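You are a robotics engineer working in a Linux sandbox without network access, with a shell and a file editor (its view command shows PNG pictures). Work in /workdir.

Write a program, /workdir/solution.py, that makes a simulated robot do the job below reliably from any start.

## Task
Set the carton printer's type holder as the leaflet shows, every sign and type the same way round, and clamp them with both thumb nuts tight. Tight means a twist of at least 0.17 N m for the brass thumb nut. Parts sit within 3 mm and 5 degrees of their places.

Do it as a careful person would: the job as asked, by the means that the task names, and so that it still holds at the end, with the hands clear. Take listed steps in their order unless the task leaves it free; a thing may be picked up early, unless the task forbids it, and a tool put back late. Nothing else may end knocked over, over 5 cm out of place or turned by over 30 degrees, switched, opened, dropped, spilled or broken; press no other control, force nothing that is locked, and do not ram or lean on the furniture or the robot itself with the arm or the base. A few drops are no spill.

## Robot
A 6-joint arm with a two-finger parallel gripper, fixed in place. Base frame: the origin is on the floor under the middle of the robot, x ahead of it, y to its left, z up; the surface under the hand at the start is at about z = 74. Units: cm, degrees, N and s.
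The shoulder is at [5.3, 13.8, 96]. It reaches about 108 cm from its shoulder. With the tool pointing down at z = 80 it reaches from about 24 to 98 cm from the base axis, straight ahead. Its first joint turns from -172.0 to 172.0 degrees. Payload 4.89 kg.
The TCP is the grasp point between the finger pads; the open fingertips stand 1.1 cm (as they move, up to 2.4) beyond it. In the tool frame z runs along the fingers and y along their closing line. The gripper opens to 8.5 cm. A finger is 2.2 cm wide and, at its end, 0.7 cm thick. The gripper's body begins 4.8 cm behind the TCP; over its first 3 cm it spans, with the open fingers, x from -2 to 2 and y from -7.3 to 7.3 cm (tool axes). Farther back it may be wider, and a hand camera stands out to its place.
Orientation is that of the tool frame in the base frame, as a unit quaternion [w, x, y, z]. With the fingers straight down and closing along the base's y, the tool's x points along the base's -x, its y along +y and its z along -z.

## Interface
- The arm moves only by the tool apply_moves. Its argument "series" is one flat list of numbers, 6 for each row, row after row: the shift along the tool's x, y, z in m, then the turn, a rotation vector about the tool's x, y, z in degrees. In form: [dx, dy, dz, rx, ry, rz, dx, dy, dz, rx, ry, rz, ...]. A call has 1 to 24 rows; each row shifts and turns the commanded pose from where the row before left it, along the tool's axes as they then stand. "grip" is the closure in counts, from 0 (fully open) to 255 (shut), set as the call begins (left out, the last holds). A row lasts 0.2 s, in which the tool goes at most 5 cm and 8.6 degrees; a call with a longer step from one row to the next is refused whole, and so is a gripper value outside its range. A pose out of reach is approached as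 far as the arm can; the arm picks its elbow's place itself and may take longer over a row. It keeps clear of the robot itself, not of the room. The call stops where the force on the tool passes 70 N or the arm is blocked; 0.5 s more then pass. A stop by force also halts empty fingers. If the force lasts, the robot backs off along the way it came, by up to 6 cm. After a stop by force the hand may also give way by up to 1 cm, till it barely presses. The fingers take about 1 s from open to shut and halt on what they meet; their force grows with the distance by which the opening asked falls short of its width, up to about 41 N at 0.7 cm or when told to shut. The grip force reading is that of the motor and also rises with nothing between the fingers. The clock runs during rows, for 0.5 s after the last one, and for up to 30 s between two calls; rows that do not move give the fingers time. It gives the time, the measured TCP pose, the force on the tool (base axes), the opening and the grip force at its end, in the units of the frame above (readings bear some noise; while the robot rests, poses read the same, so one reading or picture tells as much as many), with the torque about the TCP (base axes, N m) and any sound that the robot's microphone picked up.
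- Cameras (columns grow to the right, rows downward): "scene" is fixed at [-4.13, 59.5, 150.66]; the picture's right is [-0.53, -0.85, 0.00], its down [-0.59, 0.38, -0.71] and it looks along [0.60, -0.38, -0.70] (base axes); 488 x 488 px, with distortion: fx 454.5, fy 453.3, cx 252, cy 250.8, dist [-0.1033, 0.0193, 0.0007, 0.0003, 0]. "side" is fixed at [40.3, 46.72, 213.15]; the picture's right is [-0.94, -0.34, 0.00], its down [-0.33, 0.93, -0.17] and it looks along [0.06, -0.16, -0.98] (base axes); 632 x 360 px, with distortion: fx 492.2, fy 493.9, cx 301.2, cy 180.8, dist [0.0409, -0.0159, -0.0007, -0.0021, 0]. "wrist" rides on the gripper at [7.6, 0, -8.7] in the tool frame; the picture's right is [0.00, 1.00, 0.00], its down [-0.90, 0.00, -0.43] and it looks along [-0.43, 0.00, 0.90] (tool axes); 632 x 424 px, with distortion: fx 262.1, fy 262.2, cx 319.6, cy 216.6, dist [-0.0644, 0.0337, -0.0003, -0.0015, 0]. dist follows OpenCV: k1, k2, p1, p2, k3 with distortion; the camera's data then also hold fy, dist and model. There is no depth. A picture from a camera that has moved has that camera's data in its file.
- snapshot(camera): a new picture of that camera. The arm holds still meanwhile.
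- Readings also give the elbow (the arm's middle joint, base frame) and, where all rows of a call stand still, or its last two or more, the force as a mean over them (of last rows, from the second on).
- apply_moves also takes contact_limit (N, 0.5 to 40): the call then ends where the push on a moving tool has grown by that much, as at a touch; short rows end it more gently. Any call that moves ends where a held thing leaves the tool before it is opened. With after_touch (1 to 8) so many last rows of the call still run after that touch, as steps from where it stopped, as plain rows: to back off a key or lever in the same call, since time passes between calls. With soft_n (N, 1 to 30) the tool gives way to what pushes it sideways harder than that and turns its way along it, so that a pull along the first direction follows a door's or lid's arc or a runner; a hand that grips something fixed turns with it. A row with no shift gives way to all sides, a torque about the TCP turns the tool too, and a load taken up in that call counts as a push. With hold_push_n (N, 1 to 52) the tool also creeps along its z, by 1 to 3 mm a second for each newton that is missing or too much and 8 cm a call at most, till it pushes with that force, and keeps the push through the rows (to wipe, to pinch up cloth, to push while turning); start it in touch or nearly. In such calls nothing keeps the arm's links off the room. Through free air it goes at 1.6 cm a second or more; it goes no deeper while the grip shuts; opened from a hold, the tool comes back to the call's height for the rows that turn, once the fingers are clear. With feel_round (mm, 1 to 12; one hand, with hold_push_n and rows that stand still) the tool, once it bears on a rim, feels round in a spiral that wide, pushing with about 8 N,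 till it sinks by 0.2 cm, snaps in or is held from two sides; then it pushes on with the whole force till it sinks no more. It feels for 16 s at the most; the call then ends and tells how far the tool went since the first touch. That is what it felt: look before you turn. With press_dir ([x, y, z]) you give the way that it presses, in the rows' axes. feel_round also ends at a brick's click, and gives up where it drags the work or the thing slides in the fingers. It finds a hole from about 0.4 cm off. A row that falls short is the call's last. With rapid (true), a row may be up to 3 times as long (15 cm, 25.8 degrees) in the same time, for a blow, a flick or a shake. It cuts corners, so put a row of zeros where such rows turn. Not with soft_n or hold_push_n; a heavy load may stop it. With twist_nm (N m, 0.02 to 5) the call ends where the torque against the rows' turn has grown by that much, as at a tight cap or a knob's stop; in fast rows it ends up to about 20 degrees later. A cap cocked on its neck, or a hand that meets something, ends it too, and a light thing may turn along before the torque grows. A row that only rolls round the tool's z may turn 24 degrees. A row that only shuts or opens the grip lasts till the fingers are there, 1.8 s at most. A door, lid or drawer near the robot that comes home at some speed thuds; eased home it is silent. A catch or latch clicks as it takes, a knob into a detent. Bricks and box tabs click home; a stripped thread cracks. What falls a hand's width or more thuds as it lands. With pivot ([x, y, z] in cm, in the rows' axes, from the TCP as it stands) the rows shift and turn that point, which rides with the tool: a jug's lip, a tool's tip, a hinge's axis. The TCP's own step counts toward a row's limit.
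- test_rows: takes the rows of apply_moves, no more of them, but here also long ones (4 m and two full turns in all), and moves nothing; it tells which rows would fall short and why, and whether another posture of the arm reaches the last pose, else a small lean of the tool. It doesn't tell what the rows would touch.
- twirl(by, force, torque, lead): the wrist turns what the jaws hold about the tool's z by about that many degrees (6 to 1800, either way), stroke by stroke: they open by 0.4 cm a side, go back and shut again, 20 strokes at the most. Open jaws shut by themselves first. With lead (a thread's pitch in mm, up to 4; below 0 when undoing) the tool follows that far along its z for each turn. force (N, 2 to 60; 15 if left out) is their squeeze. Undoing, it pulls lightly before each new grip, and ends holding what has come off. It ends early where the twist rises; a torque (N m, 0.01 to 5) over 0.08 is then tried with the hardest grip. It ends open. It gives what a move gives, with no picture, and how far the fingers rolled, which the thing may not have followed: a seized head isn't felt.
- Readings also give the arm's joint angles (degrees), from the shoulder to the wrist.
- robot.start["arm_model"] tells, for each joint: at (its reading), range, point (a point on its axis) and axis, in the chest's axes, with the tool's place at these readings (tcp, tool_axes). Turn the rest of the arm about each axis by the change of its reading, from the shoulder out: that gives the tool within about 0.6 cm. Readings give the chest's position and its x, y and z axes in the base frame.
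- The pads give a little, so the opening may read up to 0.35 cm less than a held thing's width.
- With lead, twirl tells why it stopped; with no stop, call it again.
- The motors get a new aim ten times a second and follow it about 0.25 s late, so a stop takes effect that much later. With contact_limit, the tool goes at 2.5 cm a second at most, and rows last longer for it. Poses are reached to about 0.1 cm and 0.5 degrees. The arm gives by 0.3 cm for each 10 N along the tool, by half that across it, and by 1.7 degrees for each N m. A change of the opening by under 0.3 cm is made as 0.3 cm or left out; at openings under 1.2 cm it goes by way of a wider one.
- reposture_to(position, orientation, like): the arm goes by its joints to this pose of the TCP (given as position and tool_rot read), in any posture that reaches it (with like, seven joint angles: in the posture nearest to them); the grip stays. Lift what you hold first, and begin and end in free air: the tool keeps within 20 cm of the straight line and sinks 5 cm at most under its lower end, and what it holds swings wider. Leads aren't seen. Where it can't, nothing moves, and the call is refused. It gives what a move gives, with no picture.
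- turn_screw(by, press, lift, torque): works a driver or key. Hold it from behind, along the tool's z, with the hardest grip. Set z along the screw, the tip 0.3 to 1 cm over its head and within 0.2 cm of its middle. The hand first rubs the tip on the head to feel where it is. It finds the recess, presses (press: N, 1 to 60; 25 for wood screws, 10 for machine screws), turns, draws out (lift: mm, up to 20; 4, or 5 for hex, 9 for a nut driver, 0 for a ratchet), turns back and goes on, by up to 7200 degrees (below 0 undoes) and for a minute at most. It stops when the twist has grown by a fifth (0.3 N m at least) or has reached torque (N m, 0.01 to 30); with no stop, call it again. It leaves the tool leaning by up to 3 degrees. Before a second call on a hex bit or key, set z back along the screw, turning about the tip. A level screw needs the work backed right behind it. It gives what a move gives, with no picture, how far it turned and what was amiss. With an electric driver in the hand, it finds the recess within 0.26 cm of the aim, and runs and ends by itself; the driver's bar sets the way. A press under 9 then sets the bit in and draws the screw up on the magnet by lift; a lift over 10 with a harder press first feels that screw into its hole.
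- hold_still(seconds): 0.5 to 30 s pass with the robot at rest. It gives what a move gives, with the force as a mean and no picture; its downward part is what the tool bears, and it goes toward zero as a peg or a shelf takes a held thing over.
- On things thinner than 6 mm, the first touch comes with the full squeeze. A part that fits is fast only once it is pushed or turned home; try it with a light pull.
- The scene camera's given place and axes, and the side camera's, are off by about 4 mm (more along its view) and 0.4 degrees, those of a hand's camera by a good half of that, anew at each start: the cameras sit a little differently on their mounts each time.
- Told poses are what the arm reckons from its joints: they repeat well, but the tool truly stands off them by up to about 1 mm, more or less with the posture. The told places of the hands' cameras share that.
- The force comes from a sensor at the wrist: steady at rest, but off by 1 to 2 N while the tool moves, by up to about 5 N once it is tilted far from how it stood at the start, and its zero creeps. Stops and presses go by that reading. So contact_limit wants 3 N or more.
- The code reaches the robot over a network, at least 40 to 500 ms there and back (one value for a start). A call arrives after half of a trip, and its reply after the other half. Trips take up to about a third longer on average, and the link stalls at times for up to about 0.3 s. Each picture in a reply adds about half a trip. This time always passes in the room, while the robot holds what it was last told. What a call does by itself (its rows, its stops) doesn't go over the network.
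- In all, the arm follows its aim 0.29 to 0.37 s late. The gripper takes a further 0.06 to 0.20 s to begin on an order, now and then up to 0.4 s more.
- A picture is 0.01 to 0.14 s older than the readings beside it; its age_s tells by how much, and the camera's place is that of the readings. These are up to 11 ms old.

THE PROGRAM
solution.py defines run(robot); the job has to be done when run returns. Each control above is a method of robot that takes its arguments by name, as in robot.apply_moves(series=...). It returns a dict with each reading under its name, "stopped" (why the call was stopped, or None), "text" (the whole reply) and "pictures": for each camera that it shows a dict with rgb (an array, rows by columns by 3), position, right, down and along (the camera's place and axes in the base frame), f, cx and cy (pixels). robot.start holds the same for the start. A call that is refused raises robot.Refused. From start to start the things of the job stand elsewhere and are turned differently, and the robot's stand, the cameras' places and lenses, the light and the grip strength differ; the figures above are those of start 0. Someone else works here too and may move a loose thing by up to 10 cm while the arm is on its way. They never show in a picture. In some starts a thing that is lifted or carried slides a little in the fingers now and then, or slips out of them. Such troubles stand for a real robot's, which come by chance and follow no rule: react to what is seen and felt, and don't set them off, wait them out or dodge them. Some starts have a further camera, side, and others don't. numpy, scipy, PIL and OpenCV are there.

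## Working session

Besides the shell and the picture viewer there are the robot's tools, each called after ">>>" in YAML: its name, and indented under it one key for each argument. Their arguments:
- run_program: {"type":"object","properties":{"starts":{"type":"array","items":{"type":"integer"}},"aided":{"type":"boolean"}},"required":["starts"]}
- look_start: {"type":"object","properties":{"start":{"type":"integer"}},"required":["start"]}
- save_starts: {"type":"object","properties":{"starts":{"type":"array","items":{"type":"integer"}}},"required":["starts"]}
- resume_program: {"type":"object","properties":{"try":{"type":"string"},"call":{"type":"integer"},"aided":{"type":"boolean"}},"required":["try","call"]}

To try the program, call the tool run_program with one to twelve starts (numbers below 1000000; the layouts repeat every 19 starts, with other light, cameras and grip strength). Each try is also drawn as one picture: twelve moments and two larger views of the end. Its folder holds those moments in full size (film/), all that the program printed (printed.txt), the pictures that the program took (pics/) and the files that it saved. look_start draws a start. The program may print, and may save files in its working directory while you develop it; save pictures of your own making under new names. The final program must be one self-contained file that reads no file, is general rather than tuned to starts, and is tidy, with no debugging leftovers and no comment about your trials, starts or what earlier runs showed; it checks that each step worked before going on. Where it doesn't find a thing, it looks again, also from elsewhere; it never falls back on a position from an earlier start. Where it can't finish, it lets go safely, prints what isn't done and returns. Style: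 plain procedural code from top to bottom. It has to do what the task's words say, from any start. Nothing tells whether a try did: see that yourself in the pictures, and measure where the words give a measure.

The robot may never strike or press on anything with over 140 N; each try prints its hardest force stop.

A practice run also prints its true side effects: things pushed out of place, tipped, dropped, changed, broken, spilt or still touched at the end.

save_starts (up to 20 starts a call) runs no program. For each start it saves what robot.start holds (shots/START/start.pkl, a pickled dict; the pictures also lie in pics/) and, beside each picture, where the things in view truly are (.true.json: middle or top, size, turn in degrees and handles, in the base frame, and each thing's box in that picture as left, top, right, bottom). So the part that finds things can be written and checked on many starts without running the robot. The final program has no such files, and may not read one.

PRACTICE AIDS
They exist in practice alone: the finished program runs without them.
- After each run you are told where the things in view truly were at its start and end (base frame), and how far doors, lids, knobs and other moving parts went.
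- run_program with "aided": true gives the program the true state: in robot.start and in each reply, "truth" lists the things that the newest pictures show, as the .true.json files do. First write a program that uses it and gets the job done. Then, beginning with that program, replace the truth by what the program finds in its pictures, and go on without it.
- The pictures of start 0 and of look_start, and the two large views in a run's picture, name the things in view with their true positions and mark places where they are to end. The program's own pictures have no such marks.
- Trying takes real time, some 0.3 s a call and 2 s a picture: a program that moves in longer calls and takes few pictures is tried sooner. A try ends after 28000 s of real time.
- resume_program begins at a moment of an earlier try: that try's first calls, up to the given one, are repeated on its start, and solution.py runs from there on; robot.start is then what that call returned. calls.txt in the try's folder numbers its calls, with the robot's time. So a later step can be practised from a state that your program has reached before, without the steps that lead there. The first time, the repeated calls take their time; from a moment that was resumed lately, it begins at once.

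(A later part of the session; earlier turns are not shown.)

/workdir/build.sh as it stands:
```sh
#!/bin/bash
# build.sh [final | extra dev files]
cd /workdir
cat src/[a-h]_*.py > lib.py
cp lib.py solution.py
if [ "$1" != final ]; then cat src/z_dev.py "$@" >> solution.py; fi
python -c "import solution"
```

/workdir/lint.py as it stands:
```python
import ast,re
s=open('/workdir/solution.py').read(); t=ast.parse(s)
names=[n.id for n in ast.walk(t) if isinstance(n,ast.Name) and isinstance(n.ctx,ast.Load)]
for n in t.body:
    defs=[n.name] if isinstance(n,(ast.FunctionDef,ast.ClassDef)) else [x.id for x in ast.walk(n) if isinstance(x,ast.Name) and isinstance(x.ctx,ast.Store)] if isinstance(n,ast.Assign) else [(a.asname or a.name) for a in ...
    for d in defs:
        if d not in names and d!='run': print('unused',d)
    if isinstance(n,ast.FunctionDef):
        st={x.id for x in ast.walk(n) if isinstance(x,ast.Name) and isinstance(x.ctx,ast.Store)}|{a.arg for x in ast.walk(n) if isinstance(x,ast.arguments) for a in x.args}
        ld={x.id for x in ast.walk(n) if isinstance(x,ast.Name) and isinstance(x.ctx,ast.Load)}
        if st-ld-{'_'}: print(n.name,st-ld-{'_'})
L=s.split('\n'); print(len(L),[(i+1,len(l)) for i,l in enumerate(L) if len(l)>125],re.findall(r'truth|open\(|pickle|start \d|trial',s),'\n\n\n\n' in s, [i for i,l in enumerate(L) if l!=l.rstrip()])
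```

```bash
cd /workdir && export OMP_NUM_THREADS=1 && python aud.py 033; grep -n -B14 -A14 "did not close" runs/033_start57/dev.txt | cut -c1-260
```

```text
follow q bar           n   6 [0.9  0.9  0.92 0.98 1.   1.   1.  ] 033_start58 033_start112
follow q first         n   8 [0.59 0.6  0.62 0.78 0.93 0.97 0.98] 033_start112 033_start57
follow q nut           n  17 [0.58 0.61 0.67 0.79 0.97 0.99 1.  ] 033_start58 033_start57
follow q piece         n  47 [0.55 0.57 0.69 0.85 0.93 1.   1.  ] 033_start58 033_start58
gap-width bar          n   3 [-0.01 -0.01 -0.01 -0.01  0.01  0.01  0.01] 033_start112 033_start58
gap-width nut          n   6 [-0.06 -0.06 -0.05 -0.01 -0.01 -0.01 -0.01] 033_start57 033_start57
gap-width piece        n  24 [-0.01 -0.01 -0.01  0.    0.01  0.01  0.01] 033_start58 033_start57
hover bar corr2        n   3 [0.88 0.88 0.89 0.93 0.94 0.94 0.94] 033_start112 033_start58
hover bar holes        n   3 [20.  20.  20.  20.  36.  39.2 40. ] 033_start57 033_start112
hover bar outline      n   3 [1. 1. 1. 1. 1. 1. 1.] 033_start112 033_start58
hover nut corr360      n   7 [0.91 0.92 0.94 0.97 0.97 0.97 0.97] 033_start112 033_start58
hover nut share        n   7 [0.73 0.76 0.88 1.   1.   1.   1.  ] 033_start112 033_start58
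hover piece corr10     n  24 [0.77 0.77 0.82 0.92 0.94 0.96 0.96] 033_start58 033_start58
hover piece corr4      n  24 [0.87 0.87 0.87 0.93 0.96 0.97 0.97] 033_start112 033_start58
hover piece outline    n  24 [0.9  0.91 0.95 0.99 1.   1.   1.  ] 033_start57 033_start58
hover piece share      n  24 [0.98 0.98 0.98 1.   1.   1.   1.  ] 033_start112 033_start58
load bar level         n   3 [1. 1. 1. 1. 1. 1. 1.] 033_start112 033_start58
load bar upright       n   6 [1. 1. 1. 1. 1. 1. 1.] 033_start112 033_start58
load nut level         n   6 [0.68 0.69 0.74 0.81 0.85 0.88 0.89] 033_start57 033_start58
load nut upright       n  17 [0.69 0.7  0.74 0.85 0.9  0.92 0.93] 033_start112 033_start57
load piece level       n  24 [0.81 0.82 0.85 0.96 1.   1.   1.  ] 033_start58 033_start58
load piece upright     n  55 [0.76 0.81 0.84 0.95 0.99 1.   1.  ] 033_start112 033_start58
pocket off             n  76 [0.   0.01 0.03 0.05 0.1  0.14 0.19] 033_start57 033_start58
pocket q               n  76 [0.82 0.97 0.98 1.   1.   1.   1.  ] 033_start112 033_start58
pocket yaw             n  76 [0.   0.   0.   0.2  0.5  0.65 0.8 ] 033_start112 033_start58
top ?                  n   3 [1.15 1.15 1.16 1.19 1.25 1.27 1.27] 033_start57 033_start112
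top bar                n   3 [3.8 3.8 3.8 3.8 3.8 3.8 3.8] 033_start112 033_start58
top nut                n   6 [4.08 4.08 4.08 4.09 4.12 4.12 4.12] 033_start112 033_start112
top piece              n  24 [4.06 4.06 4.07 4.09 4.11 4.11 4.11] 033_start58 033_start57
twist                  n   6 [0.33 0.33 0.34 0.37 0.39 0.4  0.4 ] 033_start58 033_start57
underside bar          n   3 [2.46 2.46 2.47 2.49 2.55 2.57 2.57] 033_start57 033_start58
underside nut          n   6 [3.23 3.23 3.24 3.31 3.37 3.39 3.39] 033_start58 033_start112
underside piece        n  24 [1.03 1.05 1.08 1.12 1.16 1.16 1.16] 033_start112 033_start58
zero                   n   3 [0.05 0.05 0.06 0.09 0.15 0.17 0.17] 033_start57 033_start112
424-   #227 449s apply {'series': 2} -> [58.15 29.06 81.99] h122.5 gap 0.00 F[-0.7, -0.3, 0.0]  
425- top_height 3.80
426- best_grip one nut direct 1 tilt 0 roll 0 lean 0 w 2.5 open 4.1 drawback -0.48 room 2.45 tool [42.95 15.45 76.76] y120.0 l0.0 part [42.95 15.45 74.  ] y0.0 l0.0 true [([45.3, 10.4, 74.7], 98.0, 0), ([42.9, 15.5, 74.7], -102.0, 0)]
427-   #228 451s apply {'series': 1, 'grip': 133} -> [58.16 29.05 81.98] h122.5 gap 4.05 F[-0.6, -0.4, 0.1]  
428-   #229 454s apply {'series': 7} -> [42.92 15.36 83.98] h120.3 gap 4.05 F[0.0, 0.0, 0.6]  
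429-   #230 snap
430- AUD hover nut corr360 0.97
431- AUD hover nut share 1.00
432- take_stock one nut [42.95 15.46 74.  ] y0.0 l0.0; other nut [45.34 10.41 74.  ] y0.0 l0.0
433- best_grip one nut direct 1 tilt 0 roll 0 lean 0 w 2.5 open 4.1 drawback -0.48 room 2.44 tool [42.95 15.46 76.76] y120.0 l0.0 part [42.95 15.46 74.  ] y0.0 l0.0 true [([45.3, 10.4, 74.7], 98.0, 0), ([42.9, 15.5, 74.7], -102.0, 0)]
434-   #231 458s apply {'series': 2} -> [42.97 15.36 81.77] h120.3 gap 4.05 F[-0.6, -0.4, 1.0]  
435-   #232 461s apply {'series': 11, 'contact_limit': 6} -> [42.95 15.4  76.81] h120.3 gap 4.05 F[-0.9, -0.2, 0.6]  
436-   #233 463s apply {'series': 1, 'grip': 255} -> [42.94 15.4  76.81] h120.3 gap 0.00 F[-0.7, -0.4, 0.8]  
437-   #234 464s apply {'series': 1, 'grip': 133} -> [42.95 15.4  76.81] h120.3 gap 4.00 F[-0.7, 0.0, 0.5]  
438:the fingers did not close on one nut as they should
439-   #235 466s apply {'series': 4} -> [42.94 15.4  81.73] h120.3 gap 4.00 F[-0.5, -0.5, 0.1]  
440-   #236 468s apply {'series': 3} -> [42.96 15.37 86.  ] h120.3 gap 4.00 F[-0.7, -0.3, -0.1]  
441-   #237 470s apply {'series': 1, 'grip': 0} -> [42.96 15.37 85.99] h120.3 gap 8.51 F[-0.7, -0.2, -0.3]  
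442-   #238 473s apply {'series': 11} -> [44.92 17.54 87.58] h48.3 gap 8.51 F[-0.3, -0.6, 0.2]  
443-   #239 snap
444-   #240 477s apply {'series': 13} -> [40.78 17.54 87.6 ] h137.8 gap 8.51 F[0.4, 0.1, 0.5]  
445-   #241 snap
446-   #242 481s apply {'series': 13} -> [40.95 13.32 87.6 ] h-132.3 gap 8.51 F[-0.3, 0.2, 0.7]  
447-   #243 snap
448-   #244 484s apply {'series': 13} -> [45.21 13.51 87.61] h-42.1 gap 8.51 F[-1.1, -1.0, 0.8]  
449-   #245 snap
450- take_stock one nut [46.43 24.15 74.  ] y0.0 l0.0; other nut [45.39 10.48 74.  ] y0.0 l0.0
451- take_stock one nut [46.39 24.19 74.  ] y0.0 l0.0; other nut [45.3 10.5 74. ] y0.0 l0.0
452- take_stock one nut [46.43 24.09 74.  ] y0.0 l0.0; other nut [45.36 10.41 74.  ] y0.0 l0.0
```

```bash
cd /workdir && export OMP_NUM_THREADS=1 && ./build.sh final && python lint.py && cat src/c_vision.py
```

```text
1615 [] [] False []
# ---------------------------------------------------------------- pictures

def make_view(picture):
    """A picture with its camera's pose and lens, and the boxes that are known to block the view."""
    axes = np.column_stack([picture[key] for key in ("right", "down", "along")])
    frame = pose(picture["position"])
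    frame[:3, :3] = Rotation.from_matrix(axes).as_matrix()
    return SimpleNamespace(
        rgb=np.array(picture["rgb"], np.float32), frame=frame, solids=[],
        focal=np.array([picture["f"], picture.get("fy", picture["f"])]),
        centre=np.array([picture["cx"], picture["cy"]]), lens=picture.get("dist", [0.0] * 5))


def project(view, points, frame=None):
    seen = local(view.frame if frame is None else frame, points)
    depth = np.maximum(seen[..., 2], 0.1)
    x, y = np.clip(seen[..., 0] / depth, -2, 2), np.clip(seen[..., 1] / depth, -2, 2)
    k1, k2, p1, p2, k3 = view.lens
    square = x * x + y * y
    capped = np.minimum(square, 2.5)
    gain = 1 + capped * (k1 + capped * (k2 + capped * k3))
    bent = np.stack([x * gain + 2 * p1 * x * y + p2 * (square + 2 * x * x),
                     y * gain + p1 * (square + 2 * y * y) + 2 * p2 * x * y], -1)
    return bent * view.focal + view.centre


def visible(view, points, solids=()):
    """Which points lie inside the picture with no box (pose, low corner, high corner) in the way."""
    pixels = project(view, points)
    free = (pixels > 4).all(-1) & (pixels < np.array(view.rgb.shape[1::-1]) - 5).all(-1)
    for frame, low, high in [*view.solids, *solids]:
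        eye = local(frame, view.frame[:3, 3])
        rays = local(frame, points) - eye + 1e-9
        first, second = (low - eye) / rays, (high - eye) / rays
        enter, leave = np.minimum(first, second).max(-1), np.maximum(first, second).min(-1)
        free &= (enter > leave) | (enter > 1) | (leave < 0)
    return free


def plan_view(view, middle, height, radius, scale):
    """The picture laid out on a level plane round a place; returns colours, validity and the grid."""
    steps = np.arange(-int(radius * scale), int(radius * scale) + 1) / scale
    grid = np.stack(np.broadcast_arrays(middle[0] + steps[None], middle[1] + steps[:, None], height), -1)
    pixels = project(view, grid).astype(np.float32)
    shrink = view.focal[0] / (view.frame[2, 3] - height) / scale
    source = cv2.GaussianBlur(view.rgb, None, max(0.3, 0.35 * shrink))
    colours = cv2.remap(source, pixels[..., 0], pixels[..., 1], cv2.INTER_LINEAR, borderMode=cv2.BORDER_REPLICATE)
    return colours, visible(view, grid), grid


def white_balance(view, holder):
    """The gains that give the cloth round the holder its true colour."""
    colours, valid, grid = plan_view(view, holder[:2, 3], TABLE, 20, 1.0)
    place = local(holder, grid)[..., :2]
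    bare = valid & (np.abs(place) > PLATE).any(-1) & (place[..., 1] < 8)
    return np.float32(CLOTH_COLOUR / np.maximum(np.median(colours[bare], axis=0), 1)) if bare.any() else 1.0


def find_edges(view, edges, frame, reach, solids=()):
    """Looks across each visible edge point of a model, up to reach pixels, for the step in its colour mix."""
    normals = np.column_stack([edges[:, 2:4], np.zeros(len(edges))])
    facing = ((local(frame, view.frame[:3, 3])[:2] - edges[:, :2]) * edges[:, 2:4]).sum(1) > 0
    points = np.column_stack([edges[:, :2], np.where(facing, edges[:, 4], edges[:, 5])])
    keep = np.isfinite(points[:, 2])
    keep[keep] = visible(view, apply(frame, points[keep]), solids)
    points, normals, mixes = points[keep], normals[keep], edges[keep, 6].astype(int)
    pixels = project(view, apply(frame, points))
    along = project(view, apply(frame, points + 0.05 * np.cross(normals, [0, 0, 1]))) - pixels
    along /= np.linalg.norm(along, axis=1, keepdims=True) + 1e-9
    across = along[:, ::-1] * [-1, 1]
    across *= np.sign(((project(view, apply(frame, points + 0.05 * normals)) - pixels) * across).sum(1))[:, None]
    steps = np.arange(-reach - 1.5, reach + 1.6, 0.25)
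    spots = (pixels[:, None, None] + steps[:, None, None] * across[:, None, None]
             + np.array([-1.0, 0.0, 1.0])[:, None] * along[:, None, None])
    colours = np.stack([map_coordinates(view.rgb[..., band], [spots[..., 1], spots[..., 0]], order=1, mode="nearest")
                        for band in range(3)], -1).mean(2)
    profiles = (colours * MIXES[mixes][:, None]).sum(-1)
    fall = -4 * gaussian_filter1d(profiles, 2.8, axis=1, order=1, mode="nearest")
    peak = 6 + fall[:, 6:-6].argmax(1)
    before, top, after = (fall[np.arange(len(peak)), peak + shift] for shift in (-1, 0, 1))
    good = (top >= before) & (top >= after) & (top > 0.8 + 0.02 * colours.mean((1, 2)))
    offset = steps[peak] + 0.125 * (before - after) / np.minimum(before - 2 * top + after, -1e-6)
    return SimpleNamespace(points=points[good], pixels=(pixels + offset[:, None] * across)[good],
                           across=across[good], mixes=mixes[good], tried=mixes)


def misses(view, found, frame, camera=None):
    """How far, in pixels, the model's edge points lie outside the edges found."""
    return ((project(view, apply(frame, found.points), camera) - found.pixels) * found.across).sum(1)


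def tally(view, edges, frame):
    """For each colour mix, how many of a model's edge points the picture bears out, and how many are in view."""
    found = find_edges(view, edges, frame, 2)
    agree = found.mixes[np.abs(misses(view, found, frame)) < 1.5]
    return np.bincount(agree, minlength=len(MIXES)), np.bincount(found.tried, minlength=len(MIXES))


def fit(view, edges, frame, play, reaches=(5, 3, 2), solids=()):
    """Moves a model till its edges lie on those of the picture. play gives, for each of the six
    freedoms in the model's axes, how far it may be off. Returns the pose and the share of edges that agree,
    of the dark ones if the model has any."""
    play = np.array(play, float)
    free = np.flatnonzero(play)
    values = np.zeros(len(free) + len(MIXES))

    def moved(values):
        change = np.zeros(6)
        change[free] = values[:len(free)] * play[free]
        return frame @ nudge(change)

    def errors(values):
        bloom = 0.3 * values[len(free):]
        return np.concatenate([(misses(view, found, moved(values)) + bloom[found.mixes]) / 0.4, values])

    for reach in reaches:
        found = find_edges(view, edges, moved(values), reach, solids)
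        if len(found.points) < 8:
            return frame, 0.0
        values = least_squares(errors, values, loss="cauchy", f_scale=1.5, max_nfev=25).x
    telling = DARK if DARK in edges[:, 6] else edges[0, 6]
    agree = found.mixes[np.abs(errors(values)[:len(found.points)]) < 2.2]
    return moved(values), np.sum(agree == telling) / max(np.sum(found.tried == telling), 12)
```

```bash
cd /workdir && cat src/d_spot.py
```

```text
# ---------------------------------------------------------------- spotting things

def warmth(colours):
    """Below zero on the blue table, far below on the holder's frame, high on rubber, wood and brass."""
    return (colours[..., 0] - colours[..., 2]) / (colours[..., 0] + colours[..., 2] + 12)


def paleness(colours):
    """High on all that is warmer or lighter than the table."""
    return warmth(colours) + 0.25 * np.log(colours[..., 0] + 12)


def orangeness(colours):
    return (colours[..., 0] - colours[..., 1]) / (colours[..., 1] + 60)


def redness(colours):
    """High on rubber and low on ink, by the same step in light and in shade."""
    return np.log(colours[..., 0] + 30)


def shape_of(name):
    """How a thing looks from above: (polygon, value) layers, of which the first is the whole patch."""
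    if name in PIECES:
        x, y = half_body(name)
        return [(oblong(0, 0, x - 0.2, y - 0.2), 1.0)] + [(polygon, 0.0) for polygon in SIGNS[name]]
    return {
        "holder": [(oblong(0, 0, 15, 8.3), 0.0), (oblong(0, 0, *PLATE), 0.4), (oblong(0, 0, 8.4, 6.4), -1.0)]
        + [(pocket, 0.4) for pocket in pocket_outlines()],
        "bar": [(oblong(0, 0, 14, 2.3), 0.0), (oblong(0, 0, 12.8, 1.35), 1.0)],
        "nut": [(arc(0, 0, radius, radius, 0, 360), value) for radius, value in ((2.3, 0.0), (1.35, 1.0), (0.3, 0.5))],
        "leaflet": [(oblong(0, 0, 24, 2.5), 0.0), (oblong(0, 1.25, 21, 1.25), 1.0)],
    }[name]


@lru_cache(None)
def patterns(names, step, scale):
    """The named shapes at every turn: their labels, and their pixel values and masks as matrices."""
    radius = max(np.linalg.norm(shape_of(name)[0][0], axis=1).max() for name in names)
    labels = [(name, yaw) for name in names for yaw in range(0, 360, step)]
    values = np.array([paint(shape_of(name), radius, scale, yaw).ravel() for name, yaw in labels])
    masks = np.array([paint([(shape_of(name)[0][0], 1.0)], radius, scale, yaw).ravel() > 0.9 for name, yaw in labels])
    return labels, values * masks, masks.astype(np.float32)


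def match(feature, valid, seeds, grid, names, step, least, share):
    """Correlates turned shapes with a plan view at the seed pixels. Returns (score, name, pose) for
    scores over least, best first and no two on one spot; share is how much of a shape has to be in view."""
    labels, values, masks = patterns(tuple(names), step, round(1 / (grid[0, 1, 0] - grid[0, 0, 0]), 2))
    side = round(np.sqrt(values.shape[1]))
    windows, holes = (np.lib.stride_tricks.sliding_window_view(np.pad(layer.astype(np.float32), side // 2), (side, side))
                      for layer in ((feature - feature.mean()) * valid, valid))
    spots, hits = np.argwhere(seeds & valid), []
    for first in range(0, len(spots), 400):
        rows, columns = spots[first:first + 400].T
        patch, seen = (layer[rows, columns].reshape(len(rows), -1) for layer in (windows, holes))
        count = seen @ masks.T + 1e-3
        total, wanted = patch @ masks.T, seen @ values.T
        spread = (patch ** 2 @ masks.T - total ** 2 / count) * (seen @ (values ** 2).T - wanted ** 2 / count)
        scores = (patch @ values.T - total * wanted / count) / np.sqrt(np.maximum(spread, 1e-3))
        scores *= count > share * masks.sum(1)
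        hits += zip(scores.max(1), scores.argmax(1), grid[rows, columns])
    found = []
    for score, index, place in sorted(hits, key=lambda hit: -hit[0]):
        if score > least and all(np.hypot(*(place - other[:3, 3])[:2]) > 2.3 for _, _, other in found):
            found.append((score, labels[index][0], pose((*place[:2], TABLE), labels[index][1])))
    return found


def stands_out(feature, near, far):
    """By how much a spot of radius near pixels lies above its surroundings of radius far."""
    return cv2.blur(feature, (2 * near + 1,) * 2) - cv2.blur(feature, (2 * far + 1,) * 2)


def strongest(values, valid, count):
    return valid & (values >= np.sort(np.where(valid, values, -np.inf), axis=None)[-count:][0])


def spot_holder(view, middle, radius):
    colours, valid, grid = plan_view(view, middle, TABLE + FRAME_TOP, radius, 2.0)
    feature = warmth(colours)
    near_frame = strongest(-stands_out(feature, 1, 7), valid, 1500)
    return [frame for _, _, frame in match(feature, valid, near_frame, grid, ["holder"], 3, 0.55, 0.5)]


def spot_leaflet(view, holder):
    """Sightings of the leaflet's lower edge, behind the holder; y points to its back."""
    colours, valid, grid = plan_view(view, apply(holder, (0, 16, 0)), TABLE, 45, 1.5)
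    place = local(holder, grid)
    seeds = (np.abs(place[..., 0]) < 22) & (np.abs(place[..., 1] - 18) < 12)
    return [frame for _, _, frame in match(paleness(colours), valid, seeds, grid, ["leaflet"], 2, 0.8, 0.7)
            if abs(wrap(yaw_of(frame) - yaw_of(holder))) < 50]


def spot_pieces(view, middle, radius, base):
    """The pieces that stand at about the height base, by name. The sign and the rubber's outline both have to fit."""
    colours, valid, grid = plan_view(view, middle, base + PIECE_TOP - 0.08, radius, 4.0)
    orange = cv2.blur(np.float32(orangeness(colours) > 0.07), (11, 11)) > 0.45
    found = []
    for _, _, rough in match(redness(colours), valid, orange, grid, PIECES, 10, 0.62, 0.9):
        colours, seen, close = plan_view(view, rough[:2, 3], base + PIECE_TOP - 0.08, 3.6, 10.0)
        near = np.linalg.norm(close[..., :2] - rough[:2, 3], axis=-1) < 0.35
        for score, name, frame in match(redness(colours), seen, near, close, PIECES, 4, 0.66, 0.9)[:1]:
            frame, share = fit(view, piece_edges(name), at_height(frame, base), (0.3, 0.3, 0, 0, 0, 4), (3, 2))
            agree, tried = tally(view, piece_edges(name), frame)
            if share > 0.6 and agree[ORANGE] > 0.7 * max(tried[ORANGE], 12):
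                found.append((score * share, name, frame))
    return {name: frame for _, name, frame in sorted(found, key=lambda sighting: sighting[0])}


def spot_bar(view, middle, radius):
    """The bar, by name. A whole hole has to show, as a shadow across the bar is easily taken for its end."""
    colours, valid, grid = plan_view(view, middle, TABLE + BAR_FLAT, radius, 2.5)
    feature = paleness(colours)
    ridge = strongest(stands_out(feature, 2, 6), valid, 2500)
    sightings = []
    for score, _, frame in match(feature, valid, ridge, grid, ["bar"], 2, 0.7, 0.5)[:7]:
        frame = fit(view, bar_edges(), frame, (0.4, 0.4, 0, 0, 0, 2), (6, 3, 2))[0]
        agree, tried = tally(view, bar_edges(), frame)
        holes, outline = agree[DARK] / np.sum(bar_edges()[:, 6] == DARK), agree[PALE] / max(tried[PALE], 1)
        if holes >= 0.45 and outline > 0.9:
            sightings.append((score + holes + outline, frame))
    return {"bar": max(sightings, key=lambda sighting: sighting[0])[1]} if sightings else {}


def spot_nuts(view, middle, radius):
    colours, valid, grid = plan_view(view, middle, TABLE + 1.0, radius, 6.0)
    feature = paleness(colours)
    fits = [fit(view, nut_edges(False), frame, (0.3, 0.3, 0, 0, 0, 0), (4, 2))
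            for _, _, frame in match(feature, valid, stands_out(feature, 5, 13) > 0.15, grid, ["nut"], 360, 0.78, 0.85)]
    return [frame for frame, share in fits if share > 0.6]
```

```bash
cd /workdir && cat src/d_tumble.py
```

```text
# ---------------------------------------------------------------- things that lie any way round

def within(polygons, points):
    mask = paint([(polygon, 1.0) for polygon in polygons], 14, 12)
    index = np.clip(np.round(points[..., :2] * 12).astype(int) + len(mask) // 2, 0, len(mask) - 1)
    return mask[index[..., 1], index[..., 0]] > 0.5


def material_at(name, points):
    """What a thing is made of at points of its own frame."""
    if name in PIECES:
        return np.where(points[:, 2] < 2.65, WOOD, np.where(within(SIGNS[name], points), INK, RUBBER))
    if name == "holder":
        blue = (points[:, 2] > POCKET_FLOOR + 0.05) & (np.abs(points[:, 0]) < 9) & ~within(pocket_outlines(), points)
        return np.where(blue, PLASTIC, STEEL)
    return np.full(len(points), STEEL if name == "bar" else YELLOW if name in NUTS else OTHER)


def prisms_of(name):
    """A part's shape as a stack of (polygon, lower height, upper height)."""
    if name in NUTS:
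        return [(arc(0, 0, radius, radius, 0, 360, 13)[1:], low, high)
                for radius, low, high in ((0.7, 0.0, 0.2), (NUT_RADIUS, 0.2, NUT_TOP))]
    if name == "bar":
        return [(oblong(0, 0, 12.8, 1.3), 0.0, BAR_FLAT), (oblong(0, 0, 7.0, 0.3), BAR_FLAT, BAR_TOP)]
    x, y = half_body(name)
    return [(oblong(0, 0, x, y + 0.4), 0.0, 0.8), (oblong(0, 0, x, y), 0.8, 2.85)]


def patches(prisms, spacing):
    """Cuts the faces of prisms into patches; returns their middles and their outward areas."""
    def spread(low, high):
        count = max(1, round((high - low) / spacing))
        return low + (np.arange(count) + 0.5) / count * (high - low), (high - low) / count

    rows = []
    for polygon, low, high in prisms:
        corners = np.array(polygon)
        (xs, wide), (ys, long), (zs, tall) = map(spread, (*corners.min(0), low), (*corners.max(0), high))
        cap = np.array(list(product(xs, ys)))
        rows += [(x, y, z, 0, 0, way * wide * long)
                 for x, y in cap[within([polygon], cap)] for z, way in ((low, -1), (high, 1))]
        for a, b in zip(corners, np.roll(corners, -1, axis=0)):
            steps, step = spread(0, np.linalg.norm(b - a))
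            x, y = (b - a) / np.linalg.norm(b - a)
            rows += [(a[0] + x * along, a[1] + y * along, z, y * step * tall, -x * step * tall, 0)
                     for along in steps for z in zs]
    return np.hsplit(np.array(rows, np.float32), 2)


@lru_cache(None)
def skin(name, spacing):
    """A part's surface patches, measured from its middle, with their materials and the ways from which each shows."""
    prisms = prisms_of(name)
    points, areas = patches(prisms, spacing)
    ways = Rotation.random(600, 0).apply((0, 0, 1))
    shown = ways @ areas.T > 0
    for reach, (polygon, low, high) in product((0.0, 0.15, 0.3, 0.5, 0.8, 1.2), prisms):
        probes = points + 0.05 * np.sign(areas) + reach * ways[:, None]
        own_side = (low < points[:, 2]) & (points[:, 2] < high) & (areas[:, 2] == 0)
        shown &= own_side | ~(within([polygon], probes) & (low < probes[..., 2]) & (probes[..., 2] < high))
    bare = shown.any(0)
    middle = np.float32((0, 0, top_of(name) / 2))
    corners = np.float32([(*corner, z) for polygon, low, high in prisms for corner in polygon for z in (low, high)])
    return SimpleNamespace(points=points[bare] - middle, areas=areas[bare], materials=material_at(name, points[bare]),
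                           hull=np.vstack([points[bare], corners]) - middle, ways=ways, shown=shown[:, bare])


def evidence(view, things):
    """Compares a picture, straightened, with the known things. For each pixel it gives their depth, and by how much
    each material would explain its colour better than they do."""
    lens = np.array([[200.0, 0, 250], [0, 200, 165], [0, 0, 1]])
    pixels = np.stack([*np.meshgrid(np.arange(500), np.arange(330)), np.ones((330, 500))], -1)
    eye, rays = view.frame[:3, 3], pixels @ np.linalg.inv(lens).T @ view.frame[:3, :3].T
    depth = (TABLE - eye[2]) / np.minimum(rays[..., 2], -0.01)
    known = np.where(depth < 50, CLOTH, OTHER)
    boxes = [(name, box) for name in things for box in boxes_of(name, things[name])]
    for name, (frame, low, high) in boxes + [("hand", box) for box in view.solids]:
        start, ways = local(frame, eye), rays @ frame[:3, :3] + 1e-9
        first, second = (low - start) / ways, (high - start) / ways
        enter = np.minimum(first, second).max(-1)
        hit = (enter < np.maximum(first, second).min(-1)) & (0 < enter) & (enter < depth)
        depth[hit], known[hit] = enter[hit], material_at(name, start + ways[hit] * enter[hit, None])
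    source = project(view, eye + rays).astype(np.float32)
    colours = cv2.remap(cv2.GaussianBlur(view.rgb, None, 0.8), source[..., 0], source[..., 1], cv2.INTER_LINEAR)
    known[~colours.any(-1)] = OTHER
    tones = np.log(colours + 6) @ np.array([[1, -1, 0], [0, 1, -1], [0, 1, 0]]).T
    if (known == CLOTH).any():
        tones -= np.median(tones[known == CLOTH], axis=0)
    fits = np.array([1 / (1 + np.sum(((tones - tone[:3]) / tone[3:]) ** 2, -1) ** 2) for tone in TONES])
    strange = (known == OTHER) | (known == CLOTH) & (cv2.blur(fits[CLOTH], (5, 5)) < 0.6)
    too_large = cv2.getStructuringElement(cv2.MORPH_ELLIPSE, (91, 91))
    known[cv2.morphologyEx(np.uint8(strange), cv2.MORPH_OPEN, too_large) > 0] = OTHER
    present = np.take_along_axis(fits, np.minimum(known, len(fits) - 1)[None], 0)
    gains = (fits - np.maximum(0.15, present)) * (known != OTHER)
    gains[:, [0, -1]] = gains[:, :, [0, -1]] = 0
    return SimpleNamespace(eye=eye, lens=lens @ view.frame[:3, :3].T, depth=depth.astype(np.float32),
                           gains=gains.astype(np.float32))


def likely_places(name, sights, middle):
    """Places round a middle with their votes, those first where the pictures show most of a part's materials."""
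    cells = np.mgrid[-20:20.1:0.5, -20:20.1:0.5, 0.7:6.5].reshape(3, -1).T + (*middle, TABLE)
    votes = 0
    for sight in sights:
        seen = (cells - sight.eye) @ sight.lens.T
        gains = cv2.blur(sight.gains[np.unique(skin(name, 0.4).materials)].max(0), (11, 11))
        votes += map_coordinates(gains, (seen[:, 1::-1] / seen[:, 2:]).T, order=0)
    order = np.argsort(-votes)
    return cells[order], votes[order]


def ground_map(things, middle):
    """Heights of the table and the known things round a place, a pixel to the millimetre.
    The studs are left out, as the bar and the nuts can slide down them."""
    layers = []
    for name, thing in things.items():
        for points in [filling([box]) for box in boxes_of(name, thing) if name != "leaflet"]:
            outline = cv2.convexHull(np.float32(points[:, :2] - middle))[:, 0]
            if cv2.contourArea(outline) > 1:
                layers.append((points[:, 2].max(), outline, points[:, 2].max()))
    for pocket in pocket_outlines():
        outline = apply(things["holder"], [(*corner, 0) for corner in pocket])[:, :2] - middle
        layers.append((TABLE + FRAME_TOP + 0.01, outline, TABLE + POCKET_FLOOR))
    layers.sort(key=lambda layer: layer[0])
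    heights = paint([(outline, height - TABLE) for _, outline, height in layers], 40, 10)
    return TABLE + cv2.erode(heights, np.ones((3, 3)))


def rate(shape, turns, places, ground, middle, sights):
    """Lays a part on the ground at each turn and place. Returns where its middle comes to lie, and the area by which
    it explains the pictures better, less a little for lying high."""
    count = len(turns)
    hull = (turns.reshape(-1, 3) @ shape.hull.T).reshape(count, 3, -1)
    cells = (hull[:, :2] + (places[:, :2, None] - middle[:, None])) * 10 + len(ground) / 2
    cells = np.clip(cells, 0, len(ground) - 1).astype(int)
    rests = (ground[cells[:, 1], cells[:, 0]] - hull[:, 2]).max(1)
    places = np.column_stack([places[:, :2], np.maximum(places[:, 2], rests)])
    total = np.zeros(count)
    for sight in sights:
        seen = ((sight.lens @ turns).astype(np.float32).reshape(-1, 3) @ shape.points.T).reshape(count, 3, -1)
        seen += ((places - sight.eye) @ sight.lens.T)[..., None]
        depth = np.maximum(seen[:, 2], 1)
        rows, columns = (np.clip(seen[:, axis] / depth + 0.5, 0, size - 1).astype(int)
                         for axis, size in zip((1, 0), sight.depth.shape))
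        eyes = np.einsum("nij,ni->nj", turns, sight.eye - places).astype(np.float32)
        areas = np.maximum(eyes @ shape.areas.T - (shape.points * shape.areas).sum(1), 0) / depth
        areas *= shape.shown[(eyes @ shape.ways.T).argmax(1)] & (depth < sight.depth[rows, columns] + 0.3)
        total += (areas * sight.gains[shape.materials, rows, columns]).sum(1)
    size = np.linalg.norm(shape.areas, axis=1).sum() / 4
    return places, total / len(sights) / size - 0.1 * np.minimum(places[:, 2] - rests, 0.5)


def upside_down(views, middle):
    """Whether the pictures show the dark ring of a level nut's collar, which belongs underneath."""
    top, depths = middle + (0, 0, NUT_TOP / 2), []
    for view in views:
        colours, valid, grid = plan_view(view, top, top[2], 1.4, 25)
        light = np.log(colours[..., :2].sum(-1) + 12)
        central = np.linalg.norm(grid - top, axis=-1) < 0.45
        hole = grid[central][cv2.GaussianBlur(light, None, 4)[central].argmin()]
        dents = cv2.morphologyEx(light, cv2.MORPH_BLACKHAT, cv2.getStructuringElement(cv2.MORPH_ELLIPSE, (9, 9)))
        if valid[central].all():
            depths.append(dents[np.abs(np.linalg.norm(grid - hole, axis=-1) - 0.72) < 0.12].mean())
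    return bool(depths) and np.median(depths) > 0.04


def resting_turn(name, turn, middle, views):
    """The exact turn in which a part rests, if it is near one; outlines say little on a nut's lean or the bar's roll."""
    yaw, pitch, roll = Rotation.from_matrix(turn).as_euler("ZYX", degrees=True)
    if name in NUTS and abs(turn[2, 2]) > 0.85:
        pitch, roll = 0, 180 * upside_down(views, middle)
    elif name == "bar":
        pitch *= abs(pitch) > 1.5
        roll = 0 if abs(roll) < 25 else 132 * np.sign(roll) if abs(roll) > 100 else roll
    elif turn[2, 2] > 0.99:
        pitch = roll = 0
    else:
        return turn
    return Rotation.from_euler("ZYX", (yaw, pitch, roll), degrees=True).as_matrix()


def locate(name, views, things, middle):
    """The pose in which a part best explains what the pictures show besides the known things, and its rating.
    Many random poses are improved step by step; halfway, the best are also tried turned on to their other sides."""
    rng = np.random.default_rng(0)
    sights, ground = [evidence(view, things) for view in views], ground_map(things, middle)
    fine = 0.14 if name in NUTS else 0.4 if name == "bar" else 0.28
    reach = np.abs(skin(name, fine).points).max(0)
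    levers, stretch = np.hypot(np.roll(reach, 1), np.roll(reach, -1)), (4 if name == "bar" else 1, 1, 1)
    sides = Rotation.create_group("O").as_matrix()
    rolls = Rotation.from_rotvec(np.kron(np.arange(15, 360, 15)[:, None], np.eye(3)), degrees=True).as_matrix()

    def rated(turns, places, spacing):
        turns, places = turns.reshape(-1, 3, 3), places.reshape(-1, 3)
        lots = [rate(skin(name, spacing), turns[first:first + 200], places[first:first + 200], ground, middle, sights)
                for first in range(0, len(turns), 200)]
        return (turns, *map(np.concatenate, zip(*lots)))

    def improved(turns, places, ratings, schedule):
        for keep, stride in schedule:
            best = np.argsort(-ratings)[:keep]
            jolts = rng.normal(0, stride, (keep, max(12, 900 // keep), 6))
            jolts *= rng.random(jolts.shape) < 0.6
            jolts[:, 0] = 0
            swings = Rotation.from_rotvec((jolts[..., 3:] / levers).reshape(-1, 3)).as_matrix().reshape(keep, -1, 3, 3)
            places = places[best, None] + np.einsum("nij,nmj->nmi", turns[best], jolts[..., :3] * stretch)
            places[:, 1::3, 2] = TABLE
            turns, places, ratings = rated(turns[best, None] @ swings, places, fine if keep < 50 else 2.5 * fine)
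            best = np.arange(keep) * jolts.shape[1] + ratings.reshape(keep, -1).argmax(1)
            turns, places, ratings = turns[best], places[best], ratings[best]
        order = np.argsort(-ratings)
        return turns[order], places[order], ratings[order]

    places = rng.choice(likely_places(name, sights, middle)[0][:800 if name == "bar" else 200], 12000)
    turns = Rotation.from_euler("z", rng.uniform(-np.pi, np.pi, (12000, 1))).as_matrix() @ rng.choice(sides, 12000)
    turns[::2] = Rotation.random(6000, rng).as_matrix()
    turns, places, _ = improved(*rated(turns, places, 2.5 * fine),
                                [(300, 0.6), (200, 0.5), (120, 0.4), (60, 0.4), (30, 0.3), (20, 0.25)])
    turned = turns[:8, None] @ np.vstack([sides, rolls])
    turns, places, ratings = improved(*rated(turned, np.repeat(places[:8], turned.shape[1], 0), fine),
                                      [(200, 0.2), (100, 0.2), (40, 0.2), (20, 0.2), (10, 0.15), (6, 0.12),
                                       (4, 0.1), (3, 0.07), (2, 0.05), (2, 0.04)])
    frame = pose(places[0])
    frame[:3, :3] = resting_turn(name, turns[0], places[0], views)
    frame[2, 3] = min(places[0, 2] + 0.2, rated(frame[:3, :3], places[0] - (0, 0, 0.3), fine)[1][0, 2])
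    return frame @ pose((0, 0, -top_of(name) / 2)), ratings[0]
```

>>> run_program:
  starts: [117,118,119,120,121,122,123]

```text
start 117: the program ran to its end; ended at 855 s after 301 calls; force stops 0; side effects: none; picture: runs/034_start117/film.png
truly, at the start (base frame, cm): type holder middle [61.4, 28.5, 76.0], turned -55.0 degrees; arrows block middle [32.5, 44.2, 75.5], turned -80.0 degrees; glass block middle [29.4, 25.1, 75.5], turned 36.0 degrees; umbrella block middle [56.4, 52.3, 75.5], turned 150.0 degrees; letter ar type middle [78.6, 16.0, 75.5], turned -138.0 degrees; figure four type middle [82.2, 4.0, 75.5], turned -45.0 degrees; figure seven type middle [95.4, 2.4, 75.5], turned 98.0 degrees; letter ef type middle [41.9, 42.8, 75.5], turned -157.0 degrees; figure two type middle [79.5, -5.8, 75.5], turned 165.0 degrees; clamp bar middle [50.4, 17.2, 74.9], turned -37.0 degrees; brass thumb nut middle [57.6, 0.4, 74.7], turned 15.0 degrees; brass thumb nut middle [46.5, 6.3, 74.7], turned -124.0 degrees
truly, at the end (base frame, cm): type holder middle [61.4, 28.5, 76.0], turned -55.0 degrees; arrows block middle [67.1, 25.8, 76.6], turned -55.0 degrees; glass block middle [64.1, 30.3, 76.6], turned -55.0 degrees; umbrella block middle [60.9, 34.7, 76.6], turned -55.0 degrees; letter ar type middle [62.1, 21.1, 76.6], turned -56.0 degrees; figure four type middle [60.3, 23.8, 76.6], turned -56.0 degrees; figure seven type middle [58.4, 26.4, 76.6], turned -56.0 degrees; letter ef type middle [56.6, 29.1, 76.6], turned -55.0 degrees; figure two type middle [54.7, 31.7, 76.6], turned -55.0 degrees; clamp bar middle [61.1, 28.2, 76.9], turned -55.0 degrees; brass thumb nut middle [67.6, 18.7, 77.4], turned -15.0 degrees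; brass thumb nut middle [54.4, 37.8, 77.4], turned 24.0 degrees; leaflet middle [87.1, 37.4, 87.3], turned -45.0 degrees; letter tee type middle [66.5, -4.2, 75.5], turned -45.0 degrees
other nut withstands 0.37 N m
one nut withstands 0.38 N m
The holder is set and clamped.

start 118: the program ran to its end; ended at 969 s after 339 calls; force stops 0; side effects: none; picture: runs/034_start118/film.png
truly, at the start (base frame, cm): type holder middle [62.0, 22.9, 76.0], turned -42.0 degrees; arrows block middle [38.3, 40.8, 75.5], turned 90.0 degrees; glass block middle [36.6, 22.2, 75.5], turned 175.0 degrees; umbrella block middle [33.8, 33.0, 75.5], turned -41.0 degrees; letter ar type middle [56.6, 0.8, 75.5], turned -177.0 degrees; figure four type middle [79.6, 12.3, 75.5], turned 126.0 degrees; figure seven type middle [84.7, -1.1, 75.5], turned 16.0 degrees; letter ef type middle [42.9, 16.1, 75.5], turned 91.0 degrees; figure two type middle [79.8, 3.2, 75.5], turned 46.0 degrees; clamp bar middle [52.0, 16.6, 74.9], turned -45.0 degrees; brass thumb nut middle [62.9, 38.3, 74.7], turned -35.0 degrees; brass thumb nut middle [47.2, 43.9, 74.7], turned -134.0 degrees; letter tee type middle [62.9, -0.7, 75.5], turned -45.0 degrees
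truly, at the end (base frame, cm): type holder middle [61.9, 22.9, 76.0], turned -42.0 degrees; arrows block middle [68.1, 21.6, 76.6], turned -42.0 degrees; glass block middle [64.1, 25.2, 76.6], turned -42.0 degrees; umbrella block middle [60.1, 28.9, 76.6], turned -42.0 degrees; letter ar type middle [64.3, 15.9, 76.6], turned -42.0 degrees; figure four type middle [61.9, 18.1, 76.6], turned -42.0 degrees; figure seven type middle [59.5, 20.2, 76.6], turned -42.0 degrees; letter ef type middle [57.1, 22.4, 76.6], turned -42.0 degrees; figure two type middle [54.8, 24.6, 76.6], turned -42.0 degrees; clamp bar middle [61.6, 22.6, 76.9], turned -43.0 degrees; brass thumb nut middle [53.1, 30.4, 77.4], turned -94.0 degrees; brass thumb nut middle [70.2, 14.8, 77.4], turned -167.0 degrees; leaflet middle [82.8, 41.6, 87.3], turned -44.0 degrees; letter tee type middle [62.9, -0.7, 75.5], turned -45.0 degrees
2 slipped out of the fingers
one nut withstands 0.32 N m
other nut withstands 0.29 N m
The holder is set and clamped.

start 119: the program ran to its end; ended at 962 s after 348 calls; force stops 0; side effects: none; picture: runs/034_start119/film.png
truly, at the start (base frame, cm): type holder middle [66.2, 22.8, 76.0], turned -53.0 degrees; arrows block middle [46.3, 35.1, 75.5], turned -73.0 degrees; glass block middle [41.1, 27.0, 75.5], turned 16.0 degrees; umbrella block middle [50.3, 46.7, 75.5], turned 180.0 degrees; letter ar type middle [85.8, 6.2, 75.5], turned 102.0 degrees; figure four type middle [77.8, -7.1, 75.5], turned 24.0 degrees; figure seven type middle [73.7, -1.2, 75.5], turned 55.0 degrees; letter ef type middle [54.7, -1.2, 75.5], turned 35.0 degrees; figure two type middle [75.9, -16.3, 75.5], turned 63.0 degrees; clamp bar middle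 [59.1, 12.7, 74.9], turned -43.0 degrees; brass thumb nut middle [46.2, 12.9, 74.7], turned -17.0 degrees; brass thumb nut middle [32.5, 23.4, 74.7], turned -113.0 degrees; leaflet middle [81.6, 42.2, 87.3], turned -45.0 degrees
truly, at the end (base frame, cm): type holder middle [66.2, 22.8, 76.0], turned -53.0 degrees; arrows block middle [72.0, 20.4, 76.6], turned -53.0 degrees; glass block middle [68.7, 24.7, 76.6], turned -54.0 degrees; umbrella block middle [65.5, 29.0, 76.6], turned -53.0 degrees; letter ar type middle [67.2, 15.6, 76.6], turned -53.0 degrees; figure four type middle [65.2, 18.0, 76.6], turned -53.0 degrees; figure seven type middle [63.3, 20.6, 76.6], turned -53.0 degrees; letter ef type middle [61.4, 23.2, 76.6], turned -53.0 degrees; figure two type middle [59.4, 25.7, 76.6], turned -53.0 degrees; clamp bar middle [65.8, 22.6, 76.9], turned -53.0 degrees; brass thumb nut middle [58.8, 31.8, 77.4], turned 133.0 degrees; brass thumb nut middle [72.8, 13.3, 77.4], turned -140.0 degrees; leaflet middle [81.6, 42.2, 87.3], turned -45.0 degrees; letter tee type middle [70.0, -7.8, 75.5], turned -45.0 degrees
the holder is not where it was
the fingers did not close on glass as they should
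one nut withstands 0.34 N m
other nut withstands 0.40 N m
The holder is set and clamped.

start 120: the program ran to its end; ended at 1188 s after 426 calls; force stops 0; side effects: none; picture: runs/034_start120/film.png
truly, at the start (base frame, cm): type holder middle [57.6, 36.4, 76.0], turned -45.0 degrees; arrows block middle [36.7, 44.0, 75.5], turned 52.0 degrees; glass block middle [45.4, 51.0, 75.5], turned 29.0 degrees; umbrella block middle [36.7, 64.6, 75.5], turned -176.0 degrees; letter ar type middle [80.8, 13.1, 75.5], turned 120.0 degrees; figure four type middle [76.8, 3.8, 75.5], turned 83.0 degrees; figure seven type middle [71.4, 21.6, 75.5], turned 8.0 degrees; letter ef type middle [19.8, 54.4, 75.5], turned -167.0 degrees; figure two type middle [55.5, 16.5, 75.5], turned -63.0 degrees; clamp bar middle [32.1, 36.9, 74.9], turned -43.0 degrees; brass thumb nut middle [33.2, 54.8, 74.7], turned -155.0 degrees; brass thumb nut middle [48.1, 27.7, 74.7], turned -145.0 degrees; leaflet middle [66.1, 54.9, 87.3], turned -48.0 degrees; letter tee type middle [59.4, 9.9, 75.5], turned -45.0 degrees
truly, at the end (base frame, cm): type holder middle [57.5, 36.3, 76.0], turned -45.0 degrees; arrows block middle [63.6, 34.7, 76.6], turned -45.0 degrees; glass block middle [59.8, 38.6, 76.6], turned -45.0 degrees; umbrella block middle [56.0, 42.4, 76.6], turned -45.0 degrees; letter ar type middle [59.5, 29.3, 76.6], turned -45.0 degrees; figure four type middle [57.3, 31.6, 76.6], turned -45.0 degrees; figure seven type middle [55.0, 33.8, 76.6], turned -45.0 degrees; letter ef type middle [52.8, 36.0, 76.6], turned -45.0 degrees; figure two type middle [50.4, 38.3, 76.6], turned -45.0 degrees; clamp bar middle [57.2, 36.1, 76.9], turned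 -45.0 degrees; brass thumb nut middle [65.5, 27.9, 77.4], turned 174.0 degrees; brass thumb nut middle [49.1, 44.3, 77.4], turned -177.0 degrees; leaflet middle [66.1, 54.9, 87.3], turned -48.0 degrees; letter tee type middle [59.4, 9.9, 75.5], turned -45.0 degrees
arrows slipped out of the fingers
7 slipped out of the fingers
4 slipped out of the fingers
F slipped out of the fingers
one nut withstands 0.23 N m
other nut withstands 0.22 N m
The holder is set and clamped.

start 121: the program ran to its end; ended at 919 s after 320 calls; force stops 0; side effects: none; picture: runs/034_start121/film.png
truly, at the start (base frame, cm): type holder middle [63.8, 40.3, 76.0], turned -46.0 degrees; arrows block middle [40.2, 63.0, 75.5], turned 66.0 degrees; glass block middle [44.2, 51.1, 75.5], turned 158.0 degrees; umbrella block middle [56.7, 66.4, 75.5], turned 61.0 degrees; letter ar type middle [81.0, 24.0, 75.5], turned -63.0 degrees; figure four type middle [83.4, 8.7, 75.5], turned -7.0 degrees; figure seven type middle [79.5, 31.6, 75.5], turned -32.0 degrees; letter ef type middle [45.6, 42.8, 75.5], turned 123.0 degrees; figure two type middle [97.7, 17.5, 75.5], turned -138.0 degrees; clamp bar middle [59.1, 30.7, 74.9], turned -46.0 degrees; brass thumb nut middle [59.2, 16.8, 74.7], turned 23.0 degrees; brass thumb nut middle [53.4, 24.7, 74.7], turned -172.0 degrees; letter tee type middle [70.0, 13.4, 75.5], turned -45.0 degrees
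truly, at the end (base frame, cm): type holder middle [63.8, 40.3, 76.0], turned -46.0 degrees; arrows block middle [69.8, 38.7, 76.6], turned -46.0 degrees; glass block middle [66.0, 42.5, 76.6], turned -46.0 degrees; umbrella block middle [62.3, 46.4, 76.6], turned -46.0 degrees; letter ar type middle [65.6, 33.2, 76.6], turned -46.0 degrees; figure four type middle [63.5, 35.5, 76.6], turned -46.0 degrees; figure seven type middle [61.2, 37.8, 76.6], turned -45.0 degrees; letter ef type middle [59.0, 40.0, 76.6], turned -46.0 degrees; figure two type middle [56.7, 42.3, 76.6], turned -46.0 degrees; clamp bar middle [63.5, 40.0, 76.9], turned -46.0 degrees; brass thumb nut middle [71.6, 31.7, 77.4], turned -17.0 degrees; brass thumb nut middle [55.4, 48.3, 77.4], turned -33.0 degrees; leaflet middle [86.8, 57.9, 87.3], turned -56.0 degrees; letter tee type middle [70.0, 13.4, 75.5], turned -45.0 degrees
2 lay awkwardly and is taken afresh from a free place
one nut withstands 0.39 N m
other nut withstands 0.39 N m
The holder is set and clamped.

start 122: the program ran to its end; ended at 973 s after 335 calls; force stops 0; side effects: none; picture: runs/034_start122/film.png
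truly, at the start (base frame, cm): type holder middle [65.9, 36.4, 76.0], turned -44.0 degrees; arrows block middle [44.2, 54.3, 75.5], turned 167.0 degrees; glass block middle [55.8, 52.1, 75.5], turned -48.0 degrees; umbrella block middle [38.1, 31.6, 75.5], turned 26.0 degrees; letter ar type middle [76.1, 16.2, 75.5], turned -80.0 degrees; figure four type middle [92.2, 31.5, 75.5], turned -40.0 degrees; figure seven type middle [80.0, 24.5, 75.5], turned 14.0 degrees; letter ef type middle [50.5, 20.1, 75.5], turned -105.0 degrees; figure two type middle [43.5, 25.0, 75.5], turned 153.0 degrees; clamp bar middle [52.3, 31.6, 74.9], turned -52.0 degrees; brass thumb nut middle [29.9, 40.1, 74.7], turned -114.0 degrees; brass thumb nut middle [68.3, 16.9, 74.7], turned -22.0 degrees; letter tee type middle [66.5, 9.9, 75.5], turned -45.0 degrees
truly, at the end (base frame, cm): type holder middle [65.9, 36.4, 76.0], turned -44.0 degrees; arrows block middle [72.0, 35.0, 76.6], turned -44.0 degrees; glass block middle [68.1, 38.7, 76.6], turned -43.0 degrees; umbrella block middle [64.1, 42.4, 76.6], turned -44.0 degrees; letter ar type middle [68.0, 29.4, 76.6], turned -44.0 degrees; figure four type middle [65.6, 31.6, 76.6], turned -44.0 degrees; figure seven type middle [63.3, 33.8, 76.6], turned -44.0 degrees; letter ef type middle [61.0, 36.0, 76.6], turned -44.0 degrees; figure two type middle [58.7, 38.1, 76.6], turned -44.0 degrees; clamp bar middle [65.6, 36.1, 76.9], turned -44.0 degrees; brass thumb nut middle [74.0, 28.1, 77.4], turned -152.0 degrees; brass thumb nut middle [57.2, 44.1, 77.4], turned -63.0 degrees; leaflet middle [75.9, 57.9, 87.3], turned -50.0 degrees; letter tee type middle [66.5, 9.9, 75.5], turned -45.0 degrees
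4 lay awkwardly and is taken afresh from a free place
one nut withstands 0.33 N m
other nut withstands 0.40 N m
The holder is set and clamped.

start 123: the program ran to its end; ended at 1067 s after 387 calls; force stops 0; side effects: none; picture: runs/034_start123/film.png
truly, at the start (base frame, cm): type holder middle [60.4, 38.8, 76.0], turned -47.0 degrees; arrows block middle [24.8, 55.6, 75.5], turned -82.0 degrees; glass block middle [25.5, 37.8, 75.5], turned -153.0 degrees; umbrella block middle [45.5, 64.7, 75.5], turned 84.0 degrees; letter ar type middle [67.4, 20.2, 75.5], turned -65.0 degrees; figure four type middle [87.5, 19.0, 75.5], turned 11.0 degrees; figure seven type middle [78.2, 6.5, 75.5], turned 160.0 degrees; letter ef type middle [36.4, 27.7, 75.5], turned 158.0 degrees; figure two type middle [79.0, 27.1, 75.5], turned -45.0 degrees; clamp bar middle [41.6, 34.0, 74.9], turned -41.0 degrees; brass thumb nut middle [50.1, 57.6, 74.7], turned -7.0 degrees; brass thumb nut middle [41.7, 22.0, 74.7], turned -124.0 degrees; letter tee type middle [59.4, 9.9, 75.5], turned -45.0 degrees
truly, at the end (base frame, cm): type holder middle [60.4, 38.8, 76.0], turned -47.0 degrees; arrows block middle [66.4, 37.0, 76.6], turned -47.0 degrees; glass block middle [62.7, 40.9, 76.6], turned -47.0 degrees; umbrella block middle [59.1, 45.0, 76.6], turned -47.0 degrees; letter ar type middle [62.1, 31.6, 76.6], turned -47.0 degrees; figure four type middle [59.9, 34.0, 76.6], turned -47.0 degrees; figure seven type middle [57.7, 36.4, 76.6], turned -47.0 degrees; letter ef type middle [55.5, 38.7, 76.6], turned -47.0 degrees; figure two type middle [53.3, 41.0, 76.6], turned -47.0 degrees; clamp bar middle [60.0, 38.5, 76.9], turned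 -47.0 degrees; brass thumb nut middle [52.2, 47.0, 77.4], turned 135.0 degrees; brass thumb nut middle [68.0, 30.0, 77.4], turned -163.0 degrees; leaflet middle [75.5, 55.4, 87.3], turned -42.0 degrees; letter tee type middle [59.4, 9.9, 75.5], turned -45.0 degrees
the holder is not where it was
the fingers did not close on 7 as they should
one nut withstands 0.31 N m
other nut withstands 0.28 N m
The holder is set and clamped.
```

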